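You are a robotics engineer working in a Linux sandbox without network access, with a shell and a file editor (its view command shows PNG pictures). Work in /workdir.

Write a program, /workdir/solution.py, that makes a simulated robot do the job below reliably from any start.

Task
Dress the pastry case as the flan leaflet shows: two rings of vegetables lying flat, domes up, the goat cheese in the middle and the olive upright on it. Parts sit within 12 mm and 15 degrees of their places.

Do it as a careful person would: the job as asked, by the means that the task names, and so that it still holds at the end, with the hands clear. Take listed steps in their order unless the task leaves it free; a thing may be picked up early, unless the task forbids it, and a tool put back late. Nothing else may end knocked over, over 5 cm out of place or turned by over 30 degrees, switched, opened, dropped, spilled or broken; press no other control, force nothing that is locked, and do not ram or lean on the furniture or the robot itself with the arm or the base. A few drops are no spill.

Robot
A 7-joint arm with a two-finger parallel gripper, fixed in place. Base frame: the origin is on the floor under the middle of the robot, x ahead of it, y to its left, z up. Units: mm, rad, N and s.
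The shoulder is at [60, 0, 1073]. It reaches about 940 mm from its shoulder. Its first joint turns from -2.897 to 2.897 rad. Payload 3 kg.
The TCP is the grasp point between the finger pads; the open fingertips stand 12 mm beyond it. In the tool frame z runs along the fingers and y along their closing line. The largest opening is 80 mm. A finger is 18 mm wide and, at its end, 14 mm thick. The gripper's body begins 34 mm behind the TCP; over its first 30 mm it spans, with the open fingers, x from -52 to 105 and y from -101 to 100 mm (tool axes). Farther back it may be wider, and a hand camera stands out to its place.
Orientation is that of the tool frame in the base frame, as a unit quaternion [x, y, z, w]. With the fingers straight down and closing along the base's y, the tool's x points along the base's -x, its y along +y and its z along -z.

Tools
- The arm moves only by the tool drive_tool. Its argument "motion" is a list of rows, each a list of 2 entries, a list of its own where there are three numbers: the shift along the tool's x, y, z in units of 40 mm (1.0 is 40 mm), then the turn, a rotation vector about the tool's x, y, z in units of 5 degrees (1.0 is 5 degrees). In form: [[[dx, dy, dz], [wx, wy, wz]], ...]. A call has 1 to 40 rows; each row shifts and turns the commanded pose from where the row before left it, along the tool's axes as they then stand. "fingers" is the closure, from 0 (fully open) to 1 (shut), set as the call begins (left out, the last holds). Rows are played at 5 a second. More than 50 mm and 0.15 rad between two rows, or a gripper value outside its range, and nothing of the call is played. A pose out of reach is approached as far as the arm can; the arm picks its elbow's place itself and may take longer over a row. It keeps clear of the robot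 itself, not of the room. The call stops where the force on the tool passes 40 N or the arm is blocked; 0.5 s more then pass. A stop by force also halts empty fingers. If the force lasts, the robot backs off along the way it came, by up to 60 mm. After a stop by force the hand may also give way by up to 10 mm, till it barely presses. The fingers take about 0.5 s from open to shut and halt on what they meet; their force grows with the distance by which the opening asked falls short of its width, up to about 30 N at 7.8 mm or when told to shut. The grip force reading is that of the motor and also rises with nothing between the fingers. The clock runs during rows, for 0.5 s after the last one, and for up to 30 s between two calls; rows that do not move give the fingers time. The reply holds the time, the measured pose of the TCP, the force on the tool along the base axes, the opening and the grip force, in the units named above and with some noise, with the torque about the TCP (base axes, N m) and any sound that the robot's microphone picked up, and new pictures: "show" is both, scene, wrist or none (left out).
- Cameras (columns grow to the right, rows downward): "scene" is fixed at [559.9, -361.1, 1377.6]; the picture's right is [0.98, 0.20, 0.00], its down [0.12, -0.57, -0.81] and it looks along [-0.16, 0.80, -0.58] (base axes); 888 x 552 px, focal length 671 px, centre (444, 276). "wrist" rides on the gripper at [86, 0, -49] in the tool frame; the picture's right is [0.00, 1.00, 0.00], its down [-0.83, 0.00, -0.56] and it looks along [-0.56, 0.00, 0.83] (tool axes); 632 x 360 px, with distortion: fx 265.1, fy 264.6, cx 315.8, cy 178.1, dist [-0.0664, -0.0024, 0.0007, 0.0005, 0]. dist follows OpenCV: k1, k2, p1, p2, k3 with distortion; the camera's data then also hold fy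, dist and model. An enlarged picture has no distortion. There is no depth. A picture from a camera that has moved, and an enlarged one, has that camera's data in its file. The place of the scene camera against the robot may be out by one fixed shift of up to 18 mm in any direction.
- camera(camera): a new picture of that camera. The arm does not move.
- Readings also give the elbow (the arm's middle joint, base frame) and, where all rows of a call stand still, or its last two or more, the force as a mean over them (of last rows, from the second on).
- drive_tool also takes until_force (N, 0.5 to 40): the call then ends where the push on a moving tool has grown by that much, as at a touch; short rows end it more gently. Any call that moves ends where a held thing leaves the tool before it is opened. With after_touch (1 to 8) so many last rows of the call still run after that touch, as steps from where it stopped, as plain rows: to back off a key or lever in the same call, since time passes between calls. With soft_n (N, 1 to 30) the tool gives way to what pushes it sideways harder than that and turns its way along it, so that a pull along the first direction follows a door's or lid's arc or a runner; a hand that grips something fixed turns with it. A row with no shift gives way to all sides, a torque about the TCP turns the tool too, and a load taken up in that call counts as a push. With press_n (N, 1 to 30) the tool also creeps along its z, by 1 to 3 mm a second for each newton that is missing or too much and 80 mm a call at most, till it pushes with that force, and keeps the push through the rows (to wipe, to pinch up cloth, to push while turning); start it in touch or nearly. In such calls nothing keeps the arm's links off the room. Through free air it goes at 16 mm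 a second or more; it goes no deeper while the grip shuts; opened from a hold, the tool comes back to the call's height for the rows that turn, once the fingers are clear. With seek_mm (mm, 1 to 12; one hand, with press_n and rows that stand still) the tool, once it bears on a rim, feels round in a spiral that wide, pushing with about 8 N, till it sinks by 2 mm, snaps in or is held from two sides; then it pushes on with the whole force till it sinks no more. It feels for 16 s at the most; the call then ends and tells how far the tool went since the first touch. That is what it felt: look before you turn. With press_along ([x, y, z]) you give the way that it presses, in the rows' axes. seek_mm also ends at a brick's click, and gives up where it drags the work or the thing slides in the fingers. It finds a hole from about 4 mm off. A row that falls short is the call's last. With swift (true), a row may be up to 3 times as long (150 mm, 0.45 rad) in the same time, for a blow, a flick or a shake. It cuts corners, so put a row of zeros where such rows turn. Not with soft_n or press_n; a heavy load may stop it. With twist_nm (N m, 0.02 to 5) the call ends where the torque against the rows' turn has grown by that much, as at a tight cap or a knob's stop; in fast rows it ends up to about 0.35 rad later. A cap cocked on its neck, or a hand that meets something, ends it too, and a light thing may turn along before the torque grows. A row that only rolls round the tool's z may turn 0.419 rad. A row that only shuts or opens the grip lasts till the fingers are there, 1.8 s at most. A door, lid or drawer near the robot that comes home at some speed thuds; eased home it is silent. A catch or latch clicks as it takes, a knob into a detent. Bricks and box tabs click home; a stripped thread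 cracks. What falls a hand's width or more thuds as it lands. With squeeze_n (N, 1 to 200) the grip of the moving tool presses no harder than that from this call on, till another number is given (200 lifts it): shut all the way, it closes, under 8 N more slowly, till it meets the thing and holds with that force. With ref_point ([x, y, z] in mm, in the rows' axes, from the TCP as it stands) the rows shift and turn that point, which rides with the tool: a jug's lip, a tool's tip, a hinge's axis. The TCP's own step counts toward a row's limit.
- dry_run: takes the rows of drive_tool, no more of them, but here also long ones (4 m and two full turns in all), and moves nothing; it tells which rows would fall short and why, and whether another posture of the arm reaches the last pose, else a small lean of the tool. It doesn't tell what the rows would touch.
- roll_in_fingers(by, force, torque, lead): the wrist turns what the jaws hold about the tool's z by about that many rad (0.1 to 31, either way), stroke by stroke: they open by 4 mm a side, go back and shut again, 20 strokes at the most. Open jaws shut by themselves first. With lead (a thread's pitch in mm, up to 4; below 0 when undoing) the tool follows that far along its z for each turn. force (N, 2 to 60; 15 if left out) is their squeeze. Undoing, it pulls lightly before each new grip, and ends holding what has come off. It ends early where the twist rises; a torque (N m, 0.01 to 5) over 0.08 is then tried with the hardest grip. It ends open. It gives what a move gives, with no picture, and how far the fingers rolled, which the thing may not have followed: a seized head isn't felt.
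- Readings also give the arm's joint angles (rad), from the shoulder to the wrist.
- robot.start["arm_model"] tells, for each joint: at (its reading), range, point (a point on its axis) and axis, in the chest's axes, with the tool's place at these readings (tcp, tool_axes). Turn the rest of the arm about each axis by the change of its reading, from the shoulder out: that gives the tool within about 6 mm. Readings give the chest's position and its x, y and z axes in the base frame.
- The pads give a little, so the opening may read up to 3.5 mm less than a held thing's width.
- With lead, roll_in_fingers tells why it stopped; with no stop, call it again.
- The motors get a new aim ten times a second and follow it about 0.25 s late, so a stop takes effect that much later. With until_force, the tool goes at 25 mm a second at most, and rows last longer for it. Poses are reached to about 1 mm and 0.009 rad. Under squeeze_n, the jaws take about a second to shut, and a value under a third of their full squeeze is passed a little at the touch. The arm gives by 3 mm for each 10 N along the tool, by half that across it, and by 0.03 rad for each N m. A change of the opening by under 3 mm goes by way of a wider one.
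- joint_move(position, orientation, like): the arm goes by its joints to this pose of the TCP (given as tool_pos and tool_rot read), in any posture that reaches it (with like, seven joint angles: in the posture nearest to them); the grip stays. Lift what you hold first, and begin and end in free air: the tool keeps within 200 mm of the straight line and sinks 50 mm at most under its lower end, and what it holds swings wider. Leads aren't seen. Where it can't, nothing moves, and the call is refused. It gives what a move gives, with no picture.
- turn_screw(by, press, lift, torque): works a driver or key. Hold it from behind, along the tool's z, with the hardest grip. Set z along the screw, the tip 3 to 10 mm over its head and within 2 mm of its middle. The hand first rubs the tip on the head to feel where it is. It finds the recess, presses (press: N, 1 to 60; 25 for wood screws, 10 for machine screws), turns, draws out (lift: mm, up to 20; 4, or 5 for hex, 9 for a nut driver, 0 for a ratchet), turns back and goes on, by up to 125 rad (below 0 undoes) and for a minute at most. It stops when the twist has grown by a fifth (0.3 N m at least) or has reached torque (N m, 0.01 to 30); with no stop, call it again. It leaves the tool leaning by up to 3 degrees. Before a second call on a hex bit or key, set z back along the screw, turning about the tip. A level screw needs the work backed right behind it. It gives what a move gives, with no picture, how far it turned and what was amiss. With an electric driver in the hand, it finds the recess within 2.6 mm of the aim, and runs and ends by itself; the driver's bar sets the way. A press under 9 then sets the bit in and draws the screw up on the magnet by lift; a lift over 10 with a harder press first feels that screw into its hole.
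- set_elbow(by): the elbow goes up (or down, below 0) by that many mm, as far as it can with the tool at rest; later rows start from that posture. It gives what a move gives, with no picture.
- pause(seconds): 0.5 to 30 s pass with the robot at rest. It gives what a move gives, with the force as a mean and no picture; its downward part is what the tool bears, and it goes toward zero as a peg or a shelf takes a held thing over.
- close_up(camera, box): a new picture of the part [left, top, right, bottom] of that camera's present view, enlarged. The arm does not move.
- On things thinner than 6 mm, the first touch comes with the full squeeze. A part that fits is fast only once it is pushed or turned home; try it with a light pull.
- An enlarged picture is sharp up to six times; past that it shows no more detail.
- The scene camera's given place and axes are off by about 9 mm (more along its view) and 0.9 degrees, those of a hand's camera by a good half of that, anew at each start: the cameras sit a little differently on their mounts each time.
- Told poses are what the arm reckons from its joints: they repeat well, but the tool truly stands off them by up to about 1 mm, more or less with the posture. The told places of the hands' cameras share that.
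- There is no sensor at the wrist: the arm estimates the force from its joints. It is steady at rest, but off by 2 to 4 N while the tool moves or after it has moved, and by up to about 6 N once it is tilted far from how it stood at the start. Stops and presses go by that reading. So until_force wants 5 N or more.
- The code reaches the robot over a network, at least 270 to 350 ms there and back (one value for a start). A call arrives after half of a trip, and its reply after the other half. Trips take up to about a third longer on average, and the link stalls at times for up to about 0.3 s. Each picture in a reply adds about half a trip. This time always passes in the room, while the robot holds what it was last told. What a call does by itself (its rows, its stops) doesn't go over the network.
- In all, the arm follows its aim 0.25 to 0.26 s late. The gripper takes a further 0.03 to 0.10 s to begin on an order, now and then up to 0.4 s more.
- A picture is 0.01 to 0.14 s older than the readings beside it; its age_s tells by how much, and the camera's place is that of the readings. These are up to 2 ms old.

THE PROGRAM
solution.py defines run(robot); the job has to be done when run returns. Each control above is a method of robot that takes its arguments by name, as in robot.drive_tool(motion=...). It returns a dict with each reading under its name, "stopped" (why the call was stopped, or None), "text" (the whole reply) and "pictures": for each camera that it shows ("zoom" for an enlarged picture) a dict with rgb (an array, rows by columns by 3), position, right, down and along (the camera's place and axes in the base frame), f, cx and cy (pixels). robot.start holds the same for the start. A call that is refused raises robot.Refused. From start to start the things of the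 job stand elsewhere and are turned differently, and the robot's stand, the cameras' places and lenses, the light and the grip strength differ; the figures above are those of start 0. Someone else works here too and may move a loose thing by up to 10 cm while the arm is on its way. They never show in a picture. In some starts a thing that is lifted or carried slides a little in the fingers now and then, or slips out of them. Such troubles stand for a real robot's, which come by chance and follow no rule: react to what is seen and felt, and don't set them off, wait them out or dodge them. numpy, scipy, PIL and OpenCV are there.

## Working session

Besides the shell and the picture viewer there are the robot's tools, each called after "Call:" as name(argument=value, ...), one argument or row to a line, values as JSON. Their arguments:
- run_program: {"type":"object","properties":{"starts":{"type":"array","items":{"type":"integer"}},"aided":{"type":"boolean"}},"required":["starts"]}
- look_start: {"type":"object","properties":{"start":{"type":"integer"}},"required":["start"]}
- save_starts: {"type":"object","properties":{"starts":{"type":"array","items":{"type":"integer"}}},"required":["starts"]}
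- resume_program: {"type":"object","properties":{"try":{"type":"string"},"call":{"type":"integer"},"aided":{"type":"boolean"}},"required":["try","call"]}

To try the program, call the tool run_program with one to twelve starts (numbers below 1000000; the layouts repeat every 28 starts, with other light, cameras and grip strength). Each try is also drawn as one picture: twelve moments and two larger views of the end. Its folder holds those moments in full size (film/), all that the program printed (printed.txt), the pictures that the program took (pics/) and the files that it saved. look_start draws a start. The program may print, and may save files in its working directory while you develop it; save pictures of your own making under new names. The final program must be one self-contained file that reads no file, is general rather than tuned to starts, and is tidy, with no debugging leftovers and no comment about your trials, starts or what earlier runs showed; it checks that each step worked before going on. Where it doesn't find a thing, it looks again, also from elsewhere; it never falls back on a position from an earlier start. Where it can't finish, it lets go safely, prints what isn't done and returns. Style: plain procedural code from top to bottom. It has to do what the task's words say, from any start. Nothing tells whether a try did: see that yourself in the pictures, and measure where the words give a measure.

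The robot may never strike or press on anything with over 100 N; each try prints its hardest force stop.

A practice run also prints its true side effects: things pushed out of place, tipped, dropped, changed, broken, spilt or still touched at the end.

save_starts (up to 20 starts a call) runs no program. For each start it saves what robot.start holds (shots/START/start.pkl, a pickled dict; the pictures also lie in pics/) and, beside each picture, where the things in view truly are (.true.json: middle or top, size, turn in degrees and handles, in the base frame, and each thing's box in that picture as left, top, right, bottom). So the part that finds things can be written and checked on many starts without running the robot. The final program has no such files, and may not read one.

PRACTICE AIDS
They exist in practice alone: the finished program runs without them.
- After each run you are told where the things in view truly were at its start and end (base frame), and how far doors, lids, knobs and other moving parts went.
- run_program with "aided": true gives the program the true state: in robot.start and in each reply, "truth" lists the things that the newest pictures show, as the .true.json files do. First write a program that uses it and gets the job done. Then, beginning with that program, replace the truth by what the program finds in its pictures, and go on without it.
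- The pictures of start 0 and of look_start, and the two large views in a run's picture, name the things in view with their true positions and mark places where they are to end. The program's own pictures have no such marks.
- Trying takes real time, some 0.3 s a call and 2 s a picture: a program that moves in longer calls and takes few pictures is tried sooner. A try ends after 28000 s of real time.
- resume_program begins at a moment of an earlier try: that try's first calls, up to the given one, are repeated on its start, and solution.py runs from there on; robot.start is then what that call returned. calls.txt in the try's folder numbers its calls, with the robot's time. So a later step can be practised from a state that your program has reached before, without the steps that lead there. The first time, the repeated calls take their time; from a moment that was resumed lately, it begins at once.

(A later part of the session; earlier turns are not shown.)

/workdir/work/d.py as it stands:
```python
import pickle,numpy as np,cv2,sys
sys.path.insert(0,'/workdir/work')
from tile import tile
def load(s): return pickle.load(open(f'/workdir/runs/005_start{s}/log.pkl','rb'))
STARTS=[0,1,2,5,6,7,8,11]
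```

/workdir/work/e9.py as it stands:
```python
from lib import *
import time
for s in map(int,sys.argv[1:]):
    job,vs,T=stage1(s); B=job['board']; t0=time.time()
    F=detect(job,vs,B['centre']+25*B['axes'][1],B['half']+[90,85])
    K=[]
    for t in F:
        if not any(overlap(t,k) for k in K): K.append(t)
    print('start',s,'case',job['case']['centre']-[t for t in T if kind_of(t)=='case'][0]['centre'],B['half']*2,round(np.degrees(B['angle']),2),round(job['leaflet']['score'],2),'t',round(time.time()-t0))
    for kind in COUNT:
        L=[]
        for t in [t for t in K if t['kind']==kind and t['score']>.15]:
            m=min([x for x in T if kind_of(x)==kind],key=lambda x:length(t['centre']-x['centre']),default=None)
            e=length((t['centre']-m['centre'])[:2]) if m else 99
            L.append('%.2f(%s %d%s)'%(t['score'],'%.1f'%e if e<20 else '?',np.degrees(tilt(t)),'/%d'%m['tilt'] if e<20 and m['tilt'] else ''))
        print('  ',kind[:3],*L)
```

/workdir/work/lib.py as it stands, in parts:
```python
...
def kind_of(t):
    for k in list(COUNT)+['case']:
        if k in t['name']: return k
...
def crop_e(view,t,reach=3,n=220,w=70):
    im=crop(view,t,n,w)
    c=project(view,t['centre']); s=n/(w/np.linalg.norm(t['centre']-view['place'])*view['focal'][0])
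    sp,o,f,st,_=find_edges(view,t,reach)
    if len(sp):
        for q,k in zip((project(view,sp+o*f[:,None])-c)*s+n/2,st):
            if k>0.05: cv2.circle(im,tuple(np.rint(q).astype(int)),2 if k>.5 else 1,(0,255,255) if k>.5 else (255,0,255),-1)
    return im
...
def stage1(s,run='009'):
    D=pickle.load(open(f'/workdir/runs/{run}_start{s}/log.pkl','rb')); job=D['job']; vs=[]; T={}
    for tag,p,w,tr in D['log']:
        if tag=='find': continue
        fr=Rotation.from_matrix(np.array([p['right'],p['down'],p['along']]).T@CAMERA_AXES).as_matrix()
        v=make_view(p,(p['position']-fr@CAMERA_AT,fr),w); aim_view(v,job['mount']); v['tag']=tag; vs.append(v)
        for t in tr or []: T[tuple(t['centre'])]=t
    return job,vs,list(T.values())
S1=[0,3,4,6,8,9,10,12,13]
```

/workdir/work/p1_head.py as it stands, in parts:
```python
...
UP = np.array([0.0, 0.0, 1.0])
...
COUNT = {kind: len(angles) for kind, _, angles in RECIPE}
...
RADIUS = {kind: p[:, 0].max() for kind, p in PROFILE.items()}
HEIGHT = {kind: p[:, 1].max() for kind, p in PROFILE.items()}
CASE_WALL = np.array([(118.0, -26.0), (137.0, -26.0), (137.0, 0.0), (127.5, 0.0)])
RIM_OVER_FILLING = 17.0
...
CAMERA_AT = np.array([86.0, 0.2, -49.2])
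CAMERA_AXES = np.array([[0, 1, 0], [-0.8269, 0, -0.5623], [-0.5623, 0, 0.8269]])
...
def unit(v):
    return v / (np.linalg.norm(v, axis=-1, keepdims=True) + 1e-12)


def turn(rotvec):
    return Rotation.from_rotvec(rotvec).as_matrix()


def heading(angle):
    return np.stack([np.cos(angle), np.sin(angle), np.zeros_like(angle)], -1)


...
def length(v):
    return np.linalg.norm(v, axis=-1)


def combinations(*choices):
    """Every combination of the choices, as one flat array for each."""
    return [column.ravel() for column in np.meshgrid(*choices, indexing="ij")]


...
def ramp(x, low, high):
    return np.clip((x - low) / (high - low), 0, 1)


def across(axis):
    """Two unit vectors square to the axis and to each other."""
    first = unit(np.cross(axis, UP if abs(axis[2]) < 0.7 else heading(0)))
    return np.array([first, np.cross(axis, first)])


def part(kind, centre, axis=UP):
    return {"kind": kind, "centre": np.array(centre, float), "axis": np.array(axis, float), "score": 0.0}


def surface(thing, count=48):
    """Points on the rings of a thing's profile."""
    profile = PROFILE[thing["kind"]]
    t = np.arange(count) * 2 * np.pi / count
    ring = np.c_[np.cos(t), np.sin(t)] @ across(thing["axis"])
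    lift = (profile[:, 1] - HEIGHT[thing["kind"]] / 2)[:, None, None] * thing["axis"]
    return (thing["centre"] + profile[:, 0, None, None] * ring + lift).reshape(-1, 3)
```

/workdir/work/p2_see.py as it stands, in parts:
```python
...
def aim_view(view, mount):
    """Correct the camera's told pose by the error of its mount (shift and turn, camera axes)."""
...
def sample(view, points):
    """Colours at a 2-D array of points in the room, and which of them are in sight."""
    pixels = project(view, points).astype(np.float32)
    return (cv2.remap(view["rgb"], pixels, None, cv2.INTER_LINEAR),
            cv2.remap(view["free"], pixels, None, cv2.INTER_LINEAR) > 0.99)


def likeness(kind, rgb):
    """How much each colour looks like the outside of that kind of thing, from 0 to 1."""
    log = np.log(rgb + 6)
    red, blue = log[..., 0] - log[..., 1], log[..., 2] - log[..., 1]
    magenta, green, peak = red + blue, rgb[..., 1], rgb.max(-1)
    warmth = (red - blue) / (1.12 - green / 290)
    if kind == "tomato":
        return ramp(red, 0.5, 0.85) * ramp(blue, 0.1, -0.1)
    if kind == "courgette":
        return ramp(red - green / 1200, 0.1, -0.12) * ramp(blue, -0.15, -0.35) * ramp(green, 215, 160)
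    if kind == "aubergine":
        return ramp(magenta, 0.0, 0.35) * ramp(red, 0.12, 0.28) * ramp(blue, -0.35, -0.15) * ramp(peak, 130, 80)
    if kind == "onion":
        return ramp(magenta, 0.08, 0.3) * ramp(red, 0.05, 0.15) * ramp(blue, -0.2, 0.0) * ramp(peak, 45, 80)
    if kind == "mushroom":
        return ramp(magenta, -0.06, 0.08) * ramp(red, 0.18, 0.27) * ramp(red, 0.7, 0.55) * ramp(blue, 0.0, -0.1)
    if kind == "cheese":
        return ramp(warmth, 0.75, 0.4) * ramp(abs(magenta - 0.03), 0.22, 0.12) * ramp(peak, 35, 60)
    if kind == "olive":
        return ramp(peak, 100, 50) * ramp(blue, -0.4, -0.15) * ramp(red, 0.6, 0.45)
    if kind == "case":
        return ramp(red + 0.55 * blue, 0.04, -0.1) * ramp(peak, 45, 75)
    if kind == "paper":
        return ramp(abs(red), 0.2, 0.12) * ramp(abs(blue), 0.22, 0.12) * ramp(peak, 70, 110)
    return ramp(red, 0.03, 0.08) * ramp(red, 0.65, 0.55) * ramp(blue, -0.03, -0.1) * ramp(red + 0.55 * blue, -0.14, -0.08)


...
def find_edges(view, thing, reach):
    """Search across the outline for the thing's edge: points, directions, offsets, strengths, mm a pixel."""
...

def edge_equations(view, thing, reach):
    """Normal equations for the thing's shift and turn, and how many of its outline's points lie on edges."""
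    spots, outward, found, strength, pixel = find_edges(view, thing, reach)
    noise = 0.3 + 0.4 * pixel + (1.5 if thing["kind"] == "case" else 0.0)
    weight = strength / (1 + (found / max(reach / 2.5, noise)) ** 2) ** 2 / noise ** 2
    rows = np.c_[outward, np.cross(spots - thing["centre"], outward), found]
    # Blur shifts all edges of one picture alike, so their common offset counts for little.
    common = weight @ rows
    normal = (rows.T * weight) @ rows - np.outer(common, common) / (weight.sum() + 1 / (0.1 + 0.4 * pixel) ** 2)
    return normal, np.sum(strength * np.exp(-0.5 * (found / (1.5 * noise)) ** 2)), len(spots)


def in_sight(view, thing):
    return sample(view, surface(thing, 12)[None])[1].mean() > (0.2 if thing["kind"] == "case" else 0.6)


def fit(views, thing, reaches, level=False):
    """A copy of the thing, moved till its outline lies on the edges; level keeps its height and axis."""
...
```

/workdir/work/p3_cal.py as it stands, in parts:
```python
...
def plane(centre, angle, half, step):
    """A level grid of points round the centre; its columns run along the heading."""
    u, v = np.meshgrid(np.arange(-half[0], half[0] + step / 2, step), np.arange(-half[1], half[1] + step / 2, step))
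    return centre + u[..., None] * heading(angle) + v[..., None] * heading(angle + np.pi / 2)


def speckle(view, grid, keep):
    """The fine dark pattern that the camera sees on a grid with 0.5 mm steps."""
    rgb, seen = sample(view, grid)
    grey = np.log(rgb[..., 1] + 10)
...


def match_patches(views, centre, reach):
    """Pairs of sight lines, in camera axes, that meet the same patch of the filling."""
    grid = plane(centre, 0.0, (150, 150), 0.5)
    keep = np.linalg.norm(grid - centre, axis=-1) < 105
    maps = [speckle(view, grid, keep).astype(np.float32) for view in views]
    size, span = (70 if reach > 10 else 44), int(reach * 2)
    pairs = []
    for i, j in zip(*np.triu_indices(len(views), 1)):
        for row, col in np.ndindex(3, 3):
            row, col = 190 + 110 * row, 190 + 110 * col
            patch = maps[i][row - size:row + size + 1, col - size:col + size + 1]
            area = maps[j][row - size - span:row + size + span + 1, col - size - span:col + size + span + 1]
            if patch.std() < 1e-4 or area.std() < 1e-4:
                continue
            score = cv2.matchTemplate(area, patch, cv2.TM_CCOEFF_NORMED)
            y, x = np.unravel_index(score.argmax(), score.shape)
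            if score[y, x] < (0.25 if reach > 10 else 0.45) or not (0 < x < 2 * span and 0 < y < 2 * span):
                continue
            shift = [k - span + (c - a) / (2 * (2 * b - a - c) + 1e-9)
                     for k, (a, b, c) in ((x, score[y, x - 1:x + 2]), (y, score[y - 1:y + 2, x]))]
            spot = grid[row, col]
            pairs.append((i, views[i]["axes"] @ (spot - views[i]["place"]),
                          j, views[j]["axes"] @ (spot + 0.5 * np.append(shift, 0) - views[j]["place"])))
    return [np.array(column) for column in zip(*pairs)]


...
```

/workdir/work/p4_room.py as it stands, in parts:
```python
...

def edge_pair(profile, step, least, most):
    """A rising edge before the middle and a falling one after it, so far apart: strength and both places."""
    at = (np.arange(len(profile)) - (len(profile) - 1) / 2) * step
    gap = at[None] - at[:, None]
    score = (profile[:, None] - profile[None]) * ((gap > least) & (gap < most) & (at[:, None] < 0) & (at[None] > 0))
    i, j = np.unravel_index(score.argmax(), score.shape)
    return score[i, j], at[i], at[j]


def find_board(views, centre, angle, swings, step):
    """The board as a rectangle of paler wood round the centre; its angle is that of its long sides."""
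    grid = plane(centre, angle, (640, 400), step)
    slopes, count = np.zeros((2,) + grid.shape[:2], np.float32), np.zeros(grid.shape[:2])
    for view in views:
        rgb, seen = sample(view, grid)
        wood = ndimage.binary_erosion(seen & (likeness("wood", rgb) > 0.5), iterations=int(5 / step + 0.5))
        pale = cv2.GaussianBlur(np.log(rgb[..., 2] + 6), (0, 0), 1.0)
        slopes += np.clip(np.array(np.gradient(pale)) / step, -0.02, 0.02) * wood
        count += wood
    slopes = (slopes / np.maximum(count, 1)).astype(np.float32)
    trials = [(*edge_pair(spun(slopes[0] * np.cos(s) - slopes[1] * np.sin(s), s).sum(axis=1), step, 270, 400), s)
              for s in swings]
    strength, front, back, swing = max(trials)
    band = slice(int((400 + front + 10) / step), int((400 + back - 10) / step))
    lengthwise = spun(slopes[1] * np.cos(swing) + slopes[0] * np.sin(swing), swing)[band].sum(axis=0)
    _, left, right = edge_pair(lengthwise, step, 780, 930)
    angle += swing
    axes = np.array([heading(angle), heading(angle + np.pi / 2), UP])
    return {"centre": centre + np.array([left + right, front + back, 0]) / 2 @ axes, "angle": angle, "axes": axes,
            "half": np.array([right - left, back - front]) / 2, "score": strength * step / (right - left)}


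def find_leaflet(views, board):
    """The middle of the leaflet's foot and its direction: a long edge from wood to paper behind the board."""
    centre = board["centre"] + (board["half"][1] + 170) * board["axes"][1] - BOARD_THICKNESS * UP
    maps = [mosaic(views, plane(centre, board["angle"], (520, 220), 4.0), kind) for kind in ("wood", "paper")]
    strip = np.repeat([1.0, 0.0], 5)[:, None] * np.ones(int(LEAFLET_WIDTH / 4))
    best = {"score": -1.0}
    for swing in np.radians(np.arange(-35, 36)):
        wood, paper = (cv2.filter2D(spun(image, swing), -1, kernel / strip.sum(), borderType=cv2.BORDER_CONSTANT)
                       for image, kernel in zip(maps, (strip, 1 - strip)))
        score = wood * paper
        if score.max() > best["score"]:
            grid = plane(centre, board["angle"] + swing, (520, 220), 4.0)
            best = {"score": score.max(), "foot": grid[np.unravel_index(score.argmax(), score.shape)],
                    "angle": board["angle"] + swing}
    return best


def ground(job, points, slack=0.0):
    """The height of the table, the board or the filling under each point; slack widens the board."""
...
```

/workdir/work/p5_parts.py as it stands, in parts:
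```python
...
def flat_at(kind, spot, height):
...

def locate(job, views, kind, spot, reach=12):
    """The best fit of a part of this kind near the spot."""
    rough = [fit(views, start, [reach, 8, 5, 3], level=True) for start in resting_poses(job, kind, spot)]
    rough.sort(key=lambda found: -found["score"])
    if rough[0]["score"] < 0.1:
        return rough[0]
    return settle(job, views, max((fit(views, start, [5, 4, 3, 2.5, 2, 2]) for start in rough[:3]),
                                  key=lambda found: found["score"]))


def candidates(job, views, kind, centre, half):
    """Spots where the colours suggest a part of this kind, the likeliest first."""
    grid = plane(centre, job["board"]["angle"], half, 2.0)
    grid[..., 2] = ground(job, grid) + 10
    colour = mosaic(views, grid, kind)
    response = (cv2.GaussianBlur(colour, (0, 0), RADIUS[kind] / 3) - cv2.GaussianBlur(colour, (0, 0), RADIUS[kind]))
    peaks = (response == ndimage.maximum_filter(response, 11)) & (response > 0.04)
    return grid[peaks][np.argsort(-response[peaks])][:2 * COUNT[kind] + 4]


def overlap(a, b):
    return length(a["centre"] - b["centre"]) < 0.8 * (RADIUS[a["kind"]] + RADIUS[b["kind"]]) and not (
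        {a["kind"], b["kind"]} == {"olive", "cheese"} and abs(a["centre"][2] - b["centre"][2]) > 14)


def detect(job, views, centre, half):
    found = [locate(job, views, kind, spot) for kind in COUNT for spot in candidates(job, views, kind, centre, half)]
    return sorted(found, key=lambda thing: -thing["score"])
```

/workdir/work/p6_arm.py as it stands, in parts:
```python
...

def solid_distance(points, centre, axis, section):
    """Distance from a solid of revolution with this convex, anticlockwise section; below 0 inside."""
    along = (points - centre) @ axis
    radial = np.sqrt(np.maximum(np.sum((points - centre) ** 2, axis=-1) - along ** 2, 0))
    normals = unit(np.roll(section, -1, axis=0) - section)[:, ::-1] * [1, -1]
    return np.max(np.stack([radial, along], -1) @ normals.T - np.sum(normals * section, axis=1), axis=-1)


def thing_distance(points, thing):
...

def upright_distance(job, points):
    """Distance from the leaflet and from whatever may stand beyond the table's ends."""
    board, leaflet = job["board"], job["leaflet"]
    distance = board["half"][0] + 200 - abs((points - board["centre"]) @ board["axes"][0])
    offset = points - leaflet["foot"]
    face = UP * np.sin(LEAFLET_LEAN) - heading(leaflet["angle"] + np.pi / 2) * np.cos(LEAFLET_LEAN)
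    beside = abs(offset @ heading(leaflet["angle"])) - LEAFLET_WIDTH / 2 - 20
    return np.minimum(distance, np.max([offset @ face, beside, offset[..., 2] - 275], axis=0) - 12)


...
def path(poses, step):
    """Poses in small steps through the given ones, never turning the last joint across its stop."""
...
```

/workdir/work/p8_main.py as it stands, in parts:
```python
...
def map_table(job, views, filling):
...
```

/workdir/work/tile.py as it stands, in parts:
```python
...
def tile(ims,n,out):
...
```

```bash
cd /workdir/work; python - <<'E'
s=open('p3_cal.py').read()
a=s.index('def match_patches')
s=s[:a]+'''def sighting(view, spot):
    """A camera's told place and axes, and its line of sight to the spot in its own axes."""
    return np.vstack([*view["told"], view["axes"] @ (spot - view["place"])])


def match_patches(views, centre, reach):
    """Pairs of sightings of the same patch of the filling, each with its height over the filling."""
    grid = plane(centre, 0.0, (150, 150), 0.5)
    maps = [speckle(view, grid, length(grid - centre) < 105).astype(np.float32) for view in views]
    size, span = (70 if reach > 10 else 44), int(reach * 2)
    pairs = []
    for i, j in zip(*np.triu_indices(len(views), 1)):
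        for row, col in zip(*combinations((190, 300, 410), (190, 300, 410))):
            patch = maps[i][row - size:row + size + 1, col - size:col + size + 1]
            area = maps[j][row - size - span:row + size + span + 1, col - size - span:col + size + span + 1]
            if patch.std() < 1e-4 or area.std() < 1e-4:
                continue
            score = cv2.matchTemplate(area, patch, cv2.TM_CCOEFF_NORMED)
            y, x = np.unravel_index(score.argmax(), score.shape)
            if score[y, x] < (0.25 if reach > 10 else 0.45) or not (0 < x < 2 * span and 0 < y < 2 * span):
                continue
            shift = [k - span + (c - a) / (2 * (2 * b - a - c) + 1e-9)
                     for k, (a, b, c) in ((x, score[y, x - 1:x + 2]), (y, score[y - 1:y + 2, x]))]
            pairs.append((sighting(views[i], grid[row, col]),
                          sighting(views[j], grid[row, col] + 0.5 * np.append(shift, 0)), 0.0))
    return pairs


def match_parts(views, things, filling):
    """Pairs of sightings of the same flat-lying part, each with its height over the filling."""
    pairs = []
    for thing in things:
        fits = [(view, fit([view], thing, [5, 3, 2], level=True)) for view in views if in_sight(view, thing)]
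        seen = [sighting(view, found["centre"]) for view, found in fits if found["score"] > 0.5]
        pairs += [(a, b, thing["centre"][2] - filling) for skip in (1, 3) for a, b in zip(seen, seen[skip:])]
    return pairs


def solve_mount(pairs, guess, scale):
    """The mount's error and the filling's height that make paired sightings meet; also how many then do."""
    first, second, heights = map(np.array, zip(*pairs))

    def landing(x, seen):
        start = seen[:, 0] + x[:3] @ seen[:, 1:4]
        way = np.einsum("ni,nij->nj", seen[:, 4] @ turn(x[3:6]).T, seen[:, 1:4])
        return (start + way * ((x[6] + heights - start[:, 2]) / way[:, 2])[:, None])[:, :2]

    def misfit(x):
        return np.append(landing(x, first) - landing(x, second), x[:6] / ([10.0] * 3 + [0.01] * 3))

    for softness in (4 * scale, scale):
        guess = optimize.least_squares(misfit, guess, loss="cauchy", f_scale=softness,
                                       x_scale=[1, 1, 1, 0.003, 0.003, 0.003, 1]).x
    return guess, np.sum(length(landing(guess, first) - landing(guess, second)) < 2.0)


def calibrate(views, centre):
    """The mount's error with the filling's height, and the sightings that show it; None where they disagree."""
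    guess = np.append(np.zeros(6), centre[2])
    for reach in (32, 12, 5, 4):
        for view in views:
            aim_view(view, guess[:6])
        pairs = match_patches(views, np.append(centre[:2], guess[6]), reach)
        if len(pairs) < 12:
            return None
        guess, meeting = solve_mount(pairs, guess, max(reach / 8, 1.0))
    return (guess, pairs) if meeting >= 30 else None
'''
open('p3_cal.py','w').write(s)
s=open('p4_room.py').read()
s=s.replace('step, 270, 400)','step, 305, 355)')
open('p4_room.py','w').write(s)
E
cat > e11.py <<'E'
from lib import *
M={}
for s in map(int,sys.argv[1:]):
    job,vs,T=stage1(s); C=job['case']['centre']-17*UP
    th=[flat_at(kind_of(t),np.array(t['centre']),t['foot_top_z'][0]) for t in T if kind_of(t) in('tomato','onion','courgette','mushroom') and t['tilt']==0]
    m=job['mount'].copy()
    for reach in (6,4,3,2,2):
        A=[]
        for k,v in enumerate(vs):
            aim_view(v,m)
            for t in th:
                if not in_sight(v,t): continue
                sp,o,f,st,px=find_edges(v,t,reach)
                w=st/(1+(f/max(reach/2.5,.3+.4*px))**2)**2
                if w.sum()<1e-3: continue
                J=np.c_[-o@v['axes'].T,-np.cross(sp-v['place'],o)@v['axes'].T,f]
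                J=J-(w@J)/w.sum(); A.append(J*np.sqrt(w)[:,None])
        A=np.vstack(A); m=m+np.linalg.lstsq(A[:,:6],A[:,6],rcond=None)[0]
    g,pairs=calibrate([v for v in vs if v['tag']=='cal'],C+[3,3,10])
    for v in vs: aim_view(v,g[:6])
    th2=[fit(vs,dict(t,centre=t['centre']+UP*(g[6]-771)),[5,3,2],level=True) for t in th]
    pp=match_parts(vs,th2,g[6])
    g2,n=solve_mount(pairs+pp,g,1.0); g3,n=solve_mount(pp,g,1.0)
    def err(x):
        out=[]
        for P in ([0,0,70],[-20,0,100]):
            q=CAMERA_AXES@(np.array(P)-CAMERA_AT); q=turn(m[3:]).T@(q-m[:3]); q=turn(x[3:6])@q+x[:3]; out.append(CAMERA_AXES.T@q+CAMERA_AT-P)
        return out[0]
    print(s,len(pairs),len(pp),*['| %s roll %.1f z %.1f'%(err(x),(x[5]-m[5])*1000,x[6]) for x in (g,g2,g3)])
    pickle.dump((m,g2),open(f'mount{s}.pkl','wb'))
E
(python e11.py 0 3 4 6 8 > o1.txt &  python e11.py 9 10 12 13 > o2.txt; wait); cat o1.txt o2.txt
```

```text
0 68 138 | [-1.09 -0.5  -0.58] roll 4.4 z 772.5 | [-0.81 -0.15 -1.67] roll 0.6 z 772.5 | [-0.96 -0.   -1.05] roll 0.5 z 771.7
3 71 94 | [ 0.01 -1.22 -0.11] roll 12.4 z 771.4 | [ 0.06 -0.84 -0.14] roll 1.1 z 771.5 | [ 0.38 -0.67  0.04] roll 1.0 z 771.4
4 63 121 | [0.63 0.02 0.93] roll -0.2 z 770.8 | [0.71 0.17 0.59] roll -0.0 z 770.9 | [0.71 0.68 0.78] roll -0.3 z 770.5
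6 49 122 | [ 0.35 -0.49  0.44] roll -1.5 z 770.6 | [ 0.42 -0.27  0.09] roll 0.4 z 770.7 | [ 0.45 -0.13  0.66] roll 0.4 z 770.1
8 81 122 | [-0.54 -0.08  0.25] roll -3.2 z 770.8 | [-0.53  0.    0.07] roll -0.7 z 770.9 | [-0.68  0.34  0.01] roll -0.9 z 770.9
9 68 128 | [ 0.02 -1.29  0.68] roll -2.9 z 770.7 | [ 0.2  -1.11  0.08] roll 0.7 z 771.1 | [ 0.34 -0.35  0.21] roll 0.1 z 771.0
10 55 112 | [-0.43 -0.91 -1.56] roll 6.7 z 772.0 | [-0.5  -0.71 -0.99] roll 1.0 z 771.7 | [-0.39 -0.78 -0.72] roll 1.0 z 771.5
12 72 150 | [-1.37 -1.33  0.51] roll 3.6 z 771.0 | [-0.99 -1.17 -0.77] roll 1.5 z 771.4 | [-1.01 -1.03 -0.91] roll 1.4 z 771.5
13 75 136 | [ 0.32 -1.17  0.42] roll -1.9 z 770.8 | [ 0.21 -1.01  0.42] roll 0.7 z 770.9 | [ 0.12 -0.88  0.47] roll 0.5 z 770.7
```

```bash
cd /workdir/work; python - <<'E'
s=open('lib.py').read()
s=s.replace("job=D['job']; vs=[]; T={}","job=D['job']; vs=[]; T={}\n    import os\n    if os.path.exists(f'mount{s}.pkl'): g=pickle.load(open(f'mount{s}.pkl','rb'))[1]; job['mount']=g[:6]; job['fill']=g[6]")
s=s.replace("    return job,vs,list(T.values())","    if 'fill' in job: map_table(job,vs,np.append(job['case']['centre'][:2],job['fill']))\n    return job,vs,list(T.values())")
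open('lib.py','w').write(s)
E
cat > e12.py <<'E'
from lib import *
ims=[]
for s,kind,n in eval(sys.argv[1]):
    job,vs,T=stage1(s)
    for t in [t for t in T if kind_of(t)==kind][:n]:
        f=locate(job,vs,kind,np.array(t['centre']))
        V=sorted((v for v in vs if in_sight(v,f)),key=lambda v:length(v['place']-f['centre']))[:6]
        row=[crop_e(v,f,2,n=200) for v in V]; ims+=row+[row[0]*0]*(6-len(row))
tile(ims,6,'t.png')
E
python e12.py "[(0,'aubergine',2),(6,'aubergine',2),(9,'mushroom',1),(4,'courgette',2)]"
```

```text
(no output)
```

View /workdir/work/t.png

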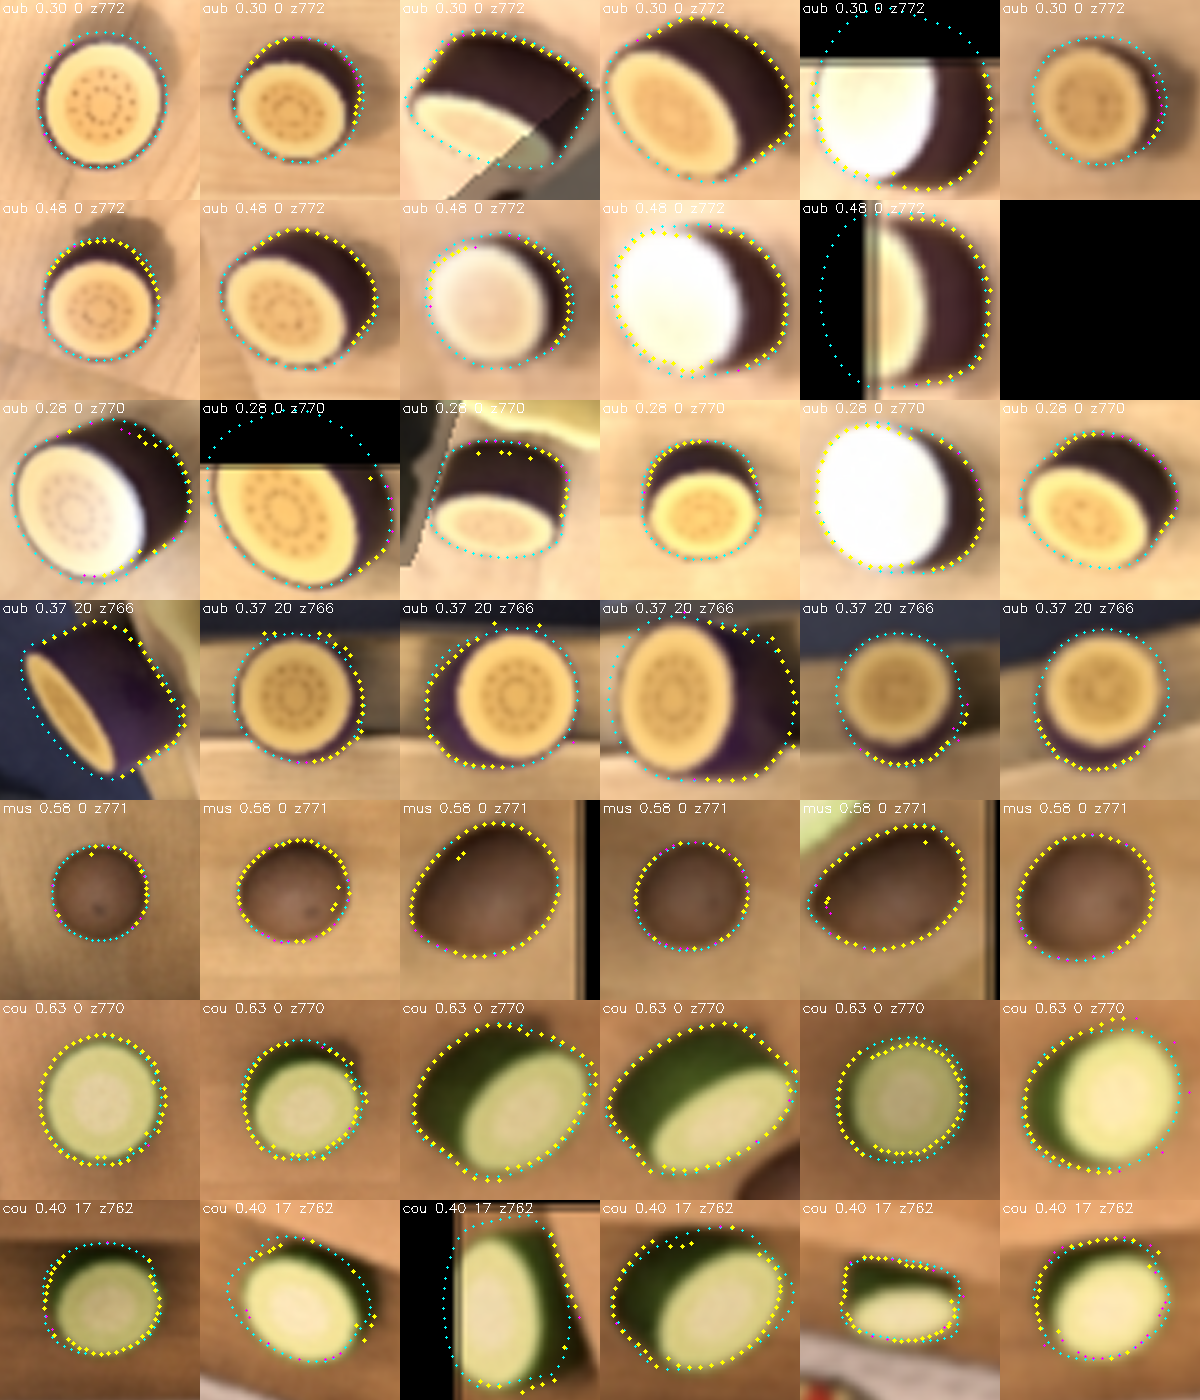

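```bash
cd /workdir/work; python - <<'E'
s=open('p2_see.py').read()
a=s.index('def likeness'); b=s.index('def edge_equations')
s=s[:a]+'''def shades(rgb):
    """Brightness, redness and blueness of colours, all as logarithms."""
    log = np.log(rgb + 6)
    return np.stack([log[..., 1], log[..., 0] - log[..., 1], log[..., 2] - log[..., 1]], -1)


def likeness(kind, rgb):
    """How well each colour could belong to the outside of that kind of thing, from 0 to 1."""
    _, red, blue = np.moveaxis(shades(rgb), -1, 0)
    magenta, peak = red + blue, rgb.max(-1)
    if kind == "tomato":
        return ramp(red, 0.5, 0.8) * ramp(blue, 0.15, -0.05)
    if kind == "courgette":
        return ramp(red, 0.18, 0.03) * ramp(blue, -0.1, -0.3) * ramp(peak, 200, 150)
    if kind == "aubergine":
        return ramp(magenta, -0.1, 0.1) * ramp(red, 0.05, 0.2) * ramp(blue, -0.45, -0.25) * ramp(peak, 150, 100)
    if kind == "onion":
        return np.maximum(ramp(magenta, 0.08, 0.25) * ramp(red, 0.03, 0.12) * ramp(blue, -0.2, 0.0) * ramp(peak, 45, 80),
                          0.5 * ramp(rgb.min(-1), 205, 235))
    if kind == "mushroom":
        return ramp(magenta, -0.25, -0.08) * ramp(red, 0.14, 0.24) * ramp(red, 0.72, 0.6) * ramp(blue, 0.02, -0.08)
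    if kind == "cheese":
        return ramp(red - blue, 0.6, 0.35) * ramp(abs(magenta), 0.25, 0.15) * ramp(blue, 0.2, 0.1) * ramp(peak, 35, 60)
    if kind == "olive":
        return ramp(peak, 110, 60) * ramp(blue, -0.45, -0.2) * ramp(red, 0.65, 0.5)
    if kind == "case":
        return ramp(red + 0.55 * blue, 0.04, -0.08) * ramp(peak, 45, 75)
    if kind == "paper":
        return ramp(abs(red), 0.2, 0.12) * ramp(abs(blue), 0.22, 0.12) * ramp(peak, 70, 110)
    return ramp(red, 0.03, 0.08) * ramp(red, 0.65, 0.55) * ramp(blue, -0.03, -0.1) * ramp(red + 0.55 * blue, -0.14, -0.08)


# ---------------------------------------------------------------- fitting outlines

def outline(view, thing):
    """Points on the edges that this camera sees of the thing, their outward directions, and which bound a cut face."""
    kind, count = thing["kind"], 160 if thing["kind"] == "case" else 48
    points = surface(thing, count)
    rays = points - view["place"]
    sight = unit(thing["centre"] - view["place"]) if kind != "case" else -UP
    flat = (rays @ across(sight).T) / np.maximum(rays @ sight, 1.0)[:, None]
    order = cv2.convexHull((flat * 1000).astype(np.float32), returnPoints=False)[:, 0]
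    order = np.append(order, order[0])
    run = np.append(0, np.cumsum(length(np.diff(flat[order], axis=0)) + 1e-9))
    at = (np.arange(count) + 0.5) / count * run[-1]
    i = np.searchsorted(run, at) - 1
    tangents = points[order[i + 1]] - points[order[i]]
    spots = points[order[i]] + tangents * ((at - run[i]) / (run[i + 1] - run[i]))[:, None]
    middles = np.tile(thing["centre"], (count, 1))
    cut = np.zeros(count, bool)
    if kind in FLESH:
        face = thing["axis"] * -np.sign(thing["axis"] @ sight) * HEIGHT[kind] / 2
        side = (spots - thing["centre"]) @ unit(face) < HEIGHT[kind] / 2 - 2
        ring = FLESH[kind] * heading(np.arange(40) * np.pi / 20)[:, :2] @ across(thing["axis"])
        spots = np.vstack([spots[side], thing["centre"] + face + ring])
        tangents = np.vstack([tangents[side], np.cross(ring, face)])
        middles = np.vstack([middles[side], thing["centre"] + face + 0 * ring])
        cut = np.arange(len(spots)) >= side.sum()
    outward = unit(np.cross(spots - view["place"], tangents))
    return spots, outward * np.sign(np.sum(outward * (spots - middles), axis=1))[:, None], cut


def screened(view, thing, spots):
    """Which of the thing's points lie behind the board, the case's wall or another part."""
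    hidden = np.zeros(len(spots), bool)
    job = view.get("job")
    if job is None or thing["kind"] == "case":
        return hidden
    rays = unit(view["place"] - spots)
    steps = spots[:, None] + rays[:, None] * np.arange(3, 60, 3)[:, None]
    hidden |= np.any(steps[..., 2] < ground(job, steps, 1.0) - 2.5, axis=1)
    hidden |= np.any(solid_distance(steps, job["case"]["centre"], UP, CASE_WALL) < -1.0, axis=1)
    for other in job["things"]:
        if length(other["centre"] - thing["centre"]) < 65 and not overlap(other, thing):
            hidden |= np.any(thing_distance(steps, other) < 1.0, axis=1)
    return hidden


def find_edges(view, thing, reach):
    """Search across the outline for the thing's edges: points, directions, offsets, strengths, mm a pixel."""
    spots, outward, cut = outline(view, thing)
    pixel = length(thing["centre"] - view["place"]) / view["focal"][0]
    step = max(pixel / 2, reach / 24)
    half = int(np.ceil(reach / step)) + 2
    offsets = np.arange(-half, half + 1) * step
    rgb, seen = sample(view, spots[:, None] + np.arange(-half - 6, half + 7)[:, None] * step * outward[:, None])
    signal = np.einsum("nmk,nk->nm", shades(rgb), np.where(cut[:, None], CONTRAST["flesh"], CONTRAST[thing["kind"]]))
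    colour = np.where(cut[:, None], ramp(rgb.max(-1), 50, 80), likeness(thing["kind"], rgb))
    strength = (ramp(signal[:, 3:-9] - signal[:, 9:-3], 0.06, 0.28) * (seen[:, 2:-10] & seen[:, 10:-2])
                * np.maximum(colour[:, :-12], colour[:, 3:-9]))
    slope = length(rgb[:, 7:-5] - rgb[:, 5:-7]) * (signal[:, 5:-7] > signal[:, 7:-5])
    strength[:, 1:-1] *= (slope[:, 1:-1] >= slope[:, :-2]) & (slope[:, 1:-1] > slope[:, 2:])
    preference = np.exp(-0.5 * (offsets / (half * step)) ** 2) * np.sqrt(slope)
    best = 1 + np.argmax((strength * preference)[:, 1:-1], axis=1)
    line = np.arange(len(spots))
    before, peak, after = slope[line, best - 1], slope[line, best], slope[line, best + 1]
    found = offsets[best] + step * np.clip((after - before) / (2 * (2 * peak - before - after) + 1e-6), -0.5, 0.5)
    keep = seen[:, half + 2:half + 11].all(axis=1) & ~screened(view, thing, spots)
    return spots[keep], outward[keep], found[keep], ramp(strength[line, best], 0.1, 0.7)[keep], pixel


'''+s[b:]
open('p2_see.py','w').write(s)
s=open('p1_head.py').read()
s=s.replace('''CASE_WALL = np.array([(118.0, -26.0), (137.0, -26.0), (137.0, 0.0), (127.5, 0.0)])''','''FLESH = {"courgette": 17.3, "aubergine": 18.2}
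# The mix of brightness, redness and blueness in which each kind stands out from what lies round it.
CONTRAST = {"tomato": (0, 0.8, 0), "courgette": (-0.4, -0.7, -0.2), "aubergine": (-0.4, 0, 0.4), "onion": (0, 0.3, 0.9),
            "mushroom": (-0.7, 0.4, 0.4), "cheese": (0, -0.5, 1.0), "olive": (-0.4, 0, 0.2), "flesh": (0.8, 0, 0),
            "case": (0.3, -3.0, -1.6)}
CASE_WALL = np.array([(118.0, -26.0), (137.0, -26.0), (137.0, 0.0), (127.5, 0.0)])''')
s6=open('p6_arm.py').read()
a=s6.index('def solid_distance'); b=s6.index('def upright_distance')
s+='\n\n'+s6[a:b].rstrip()+'\n'; s6=s6[:a]+s6[b:]
s5=open('p5_parts.py').read()
a=s5.index('def overlap'); b=s5.index('def detect')
s+='\n\n'+s5[a:b].rstrip()+'\n'; s5=s5[:a]+s5[b:]
a=s5.index('def candidates'); b=s5.index('def detect')
s5=s5[:a]+'''def candidates(job, views, kind, centre, half):
    """Spots where the colours suggest a part of this kind, the likeliest first."""
    grid = plane(centre, job["board"]["angle"], half, 2.0)
    grid[..., 2] = ground(job, grid) + 10
    total, count = np.zeros(grid.shape[:2], np.float32), np.zeros(grid.shape[:2], np.float32)
    for view in views:
        rgb, seen = sample(view, grid)
        signal = (shades(rgb) @ CONTRAST[kind]).astype(np.float32)
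        signal[~seen] = signal.max()
        standing_out = cv2.morphologyEx(signal, cv2.MORPH_TOPHAT, np.ones((int(RADIUS[kind]) + 14,) * 2))
        total += ramp(standing_out, 0.15, 0.4) * likeness(kind, rgb) * seen
        count += seen
    colour = total / np.maximum(count, 1)
    response = cv2.GaussianBlur(colour, (0, 0), RADIUS[kind] / 3) - cv2.GaussianBlur(colour, (0, 0), RADIUS[kind])
    peaks = (response == ndimage.maximum_filter(response, 11)) & (response > 0.03)
    return grid[peaks][np.argsort(-response[peaks])][:3 * COUNT[kind] + 6]


'''+s5[b:]
s5=s5.replace("reach=12","reach=18").replace("[reach, 8, 5, 3]","[reach, 12, 8, 5, 3]")
open('p1_head.py','w').write(s); open('p6_arm.py','w').write(s6); open('p5_parts.py','w').write(s5)
s=open('lib.py').read()
s=s.replace("    return job,vs,list(T.values())","    for v in vs: v['job']=job\n    return job,vs,list(T.values())")
open('lib.py','w').write(s)
E
(python e9.py 0 3 4 6 8 > o1.txt &  python e9.py 9 10 12 13 > o2.txt; wait); cat o1.txt o2.txt | awk '/^start/{printf "\n%s\n",$0;next}{printf "%s",$0}'
```

```text
start 0 case [ 0.71  0.79 14.52] [858.  328.5] -44.9 0.93 t 16
   tom 0.91(1.5 0) 0.90(1.2 0) 0.89(1.0 0) 0.86(1.3 0)   cou 0.91(1.9 0) 0.90(1.1 0) 0.89(0.8 0) 0.85(1.2 29/30)   aub 0.87(1.4 0) 0.79(0.8 0) 0.79(1.1 0) 0.71(1.2 0)   oni 0.64(1.0 0) 0.60(0.6 24/27) 0.52(1.4 0)   mus 0.97(1.5 0) 0.93(2.1 0) 0.93(? 0) 0.31(? 33) 0.15(? 32)   che 0.84(? 32) 0.33(? 17) 0.23(? 17)   oli 0.65(? 0) 0.29(? 87) 0.25(? 89)
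start 3 case [ 1.59 -0.76 13.51] [856.5 354. ] -45.07 0.89 t 18
   tom 0.91(1.5 0) 0.88(1.2 0) 0.86(1.3 31/32) 0.84(1.2 0)   cou 0.90(1.8 0) 0.88(1.5 24/26) 0.87(1.7 0) 0.86(1.4 0)   aub 0.78(0.6 0) 0.75(1.2 0) 0.73(0.6 0) 0.71(2.1 21/24)   oni 0.61(0.8 0) 0.56(? 10) 0.45(1.8 0)   mus 0.96(? 0) 0.96(1.2 0) 0.96(? 0) 0.27(? 0) 0.20(? 0) 0.18(? 0)   che 0.66(? 0) 0.28(? 12)   oli 0.55(? 0) 0.21(? 89) 0.20(? 80)
start 4 case [-0.57 -0.54 12.88] [856.5 354. ] -44.87 0.71 t 15
   tom 0.89(1.2 0) 0.88(1.1 0) 0.88(1.0 0) 0.83(0.9 0)   cou 0.87(1.5 0) 0.86(1.3 0) 0.85(1.7 0) 0.81(0.9 0)   aub 0.75(1.2 0) 0.73(1.7 0) 0.72(1.2 0) 0.66(1.6 0)   oni 0.65(? 0) 0.58(1.1 0) 0.42(0.7 10/32)   mus 0.97(1.1 0) 0.96(? 0) 0.95(? 0) 0.26(? 0) 0.22(? 15) 0.21(? 0) 0.15(? 0)   che 0.61(? 0)   oli 0.59(? 0)
start 6 case [ 0.3  -0.56 12.73] [858. 354.] -45.13 0.95 t 20
   tom 0.90(0.6 0) 0.90(0.6 0) 0.89(0.3 0) 0.82(0.8 30/28)   cou 0.92(0.6 0) 0.91(0.7 0) 0.91(0.7 0) 0.91(0.4 0)   aub 0.83(0.5 22/24) 0.81(0.5 0) 0.81(0.8 18/20) 0.77(0.9 0)   oni 0.75(1.3 24/26) 0.53(0.9 9) 0.48(? 0)   mus 0.96(0.5 0) 0.96(? 0) 0.95(? 0) 0.17(? 0)   che 0.52(? 0) 0.32(? 25)   oli 0.65(? 81) 0.33(? 86) 0.25(? 89)
start 8 case [ 0.47  0.32 12.94] [856.5 325.5] -44.7 0.9 t 19
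   tom 0.90(0.8 0) 0.89(1.0 22/24) 0.86(0.9 27/27) 0.83(1.1 0)   cou 0.90(0.1 0) 0.90(0.7 0) 0.88(0.3 0) 0.88(0.5 0)   aub 0.87(1.1 0) 0.84(0.6 0) 0.83(1.0 0) 0.83(0.8 17/19) 0.61(? 5)   oni 0.64(1.4 0) 0.51(1.1 0) 0.47(? 0)   mus 0.95(? 0) 0.89(? 0) 0.83(0.2 25/26) 0.21(? 0)   che 0.27(? 10) 0.25(? 32) 0.21(? 19) 0.19(? 0)   oli 0.70(? 0) 0.30(? 80) 0.16(? 0)
start 9 case [ 0.71 -0.66 13.12] [856.5 354. ] -45.04 0.93 t 15
   tom 0.94(1.3 0) 0.93(1.1 0) 0.91(0.7 0) 0.91(0.9 0)   cou 0.89(1.9 0) 0.89(1.6 0) 0.87(1.3 0) 0.85(1.4 25/27)   aub 0.84(0.8 0) 0.82(1.3 18/20) 0.71(0.7 0) 0.70(0.7 0)   oni 0.79(1.1 0) 0.63(1.1 0) 0.63(? 0)   mus 0.98(1.2 0) 0.98(? 0) 0.97(? 0) 0.16(? 0)   che 0.62(? 0) 0.24(? 15) 0.22(? 24)   oli 0.71(? 0) 0.21(? 16) 0.20(? 86) 0.16(? 84)
start 10 case [ 1.68 -0.31 13.67] [858. 327.] -45.16 0.92 t 17
   tom 0.90(1.1 0) 0.89(1.0 0) 0.88(1.2 0) 0.84(1.0 0)   cou 0.91(1.6 0) 0.91(0.9 0) 0.89(1.9 0) 0.86(1.6 20/22)   aub 0.84(1.6 0) 0.80(0.6 0) 0.80(0.6 0) 0.76(1.2 0)   oni 0.66(? 10) 0.53(2.8 8) 0.52(1.6 21/26)   mus 0.96(1.5 0) 0.95(? 0) 0.94(? 0) 0.20(? 35) 0.16(? 0)   che 0.76(? 26) 0.26(? 0) 0.23(? 13) 0.22(? 30) 0.16(? 0)   oli 0.66(? 0) 0.42(? 87)
start 12 case [ 1.37  0.07 13.42] [858.  328.5] -45.19 0.93 t 20
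   tom 0.90(1.7 0) 0.86(2.0 0) 0.83(1.4 23/26) 0.81(1.8 0)   cou 0.90(1.5 0) 0.90(1.3 0) 0.90(1.5 0) 0.89(2.4 0)   aub 0.85(1.3 0) 0.83(1.1 22/24) 0.77(0.3 0) 0.67(0.3 0)   oni 0.60(1.0 0) 0.53(1.4 0) 0.47(? 0)   mus 0.98(2.1 0) 0.94(1.9 0) 0.80(? 0) 0.23(? 0) 0.18(? 19)   che 0.59(? 0) 0.35(? 24)   oli 0.64(? 0) 0.23(? 0)
start 13 case [ 1.45 -1.2  12.85] [856.5 354. ] -44.96 0.96 t 18
   tom 0.92(1.4 0) 0.91(1.2 0) 0.86(1.2 0) 0.80(0.8 0)   cou 0.91(1.1 0) 0.90(1.3 0) 0.90(1.2 0) 0.89(0.7 0)   aub 0.85(1.1 0) 0.83(1.0 0) 0.80(0.7 0) 0.79(1.3 0)   oni 0.66(? 0) 0.56(1.5 12/32) 0.55(1.9 8)   mus 0.99(0.8 0) 0.96(? 0) 0.96(? 0) 0.20(? 0) 0.18(? 0)   che 0.61(? 0) 0.34(? 17)   oli 0.64(? 0) 0.26(? 86)
```

```bash
cd /workdir/work; sed -i 's/step, 305, 355)/step, BOARD_SIZE[1])/; s/step, 780, 930)/step, BOARD_SIZE[0])/; s/def edge_pair(profile, step, least, most)/def edge_pair(profile, step, apart)/; s/((gap > least) & (gap < most) & /((abs(gap - apart) < 4 + 0.025 * apart) \& /' p4_room.py; sed -i 's/^BOARD_THICKNESS/BOARD_SIZE = (857.0, 327.0)\nBOARD_THICKNESS/' p1_head.py
cat > e12.py <<'E'
from lib import *
ims=[]
for s,kind,n in eval(sys.argv[1]):
    job,vs,T=stage1(s); B=job['board']
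    F=sorted([locate(job,vs,kind,p) for p in candidates(job,vs,kind,B['centre']+25*B['axes'][1],B['half']+[90,85])],key=lambda t:-t['score'])
    K=[]
    for t in F:
        if not any(overlap(t,k) for k in K): K.append(t)
    for f in [K[i] for i in n]:
        V=sorted((v for v in vs if in_sight(v,f)),key=lambda v:length(v['place']-f['centre']))[:6]
        row=[crop_e(v,f,2,n=200) for v in V]; ims+=row+[row[0]*0]*(6-len(row))
tile(ims,6,'t.png')
E
python e12.py "[(4,'onion',[2]),(13,'onion',[1,2]),(6,'cheese',[0]),(8,'cheese',[0]),(12,'cheese',[0]),(6,'olive',[0])]"
```

```text
(no output)
```

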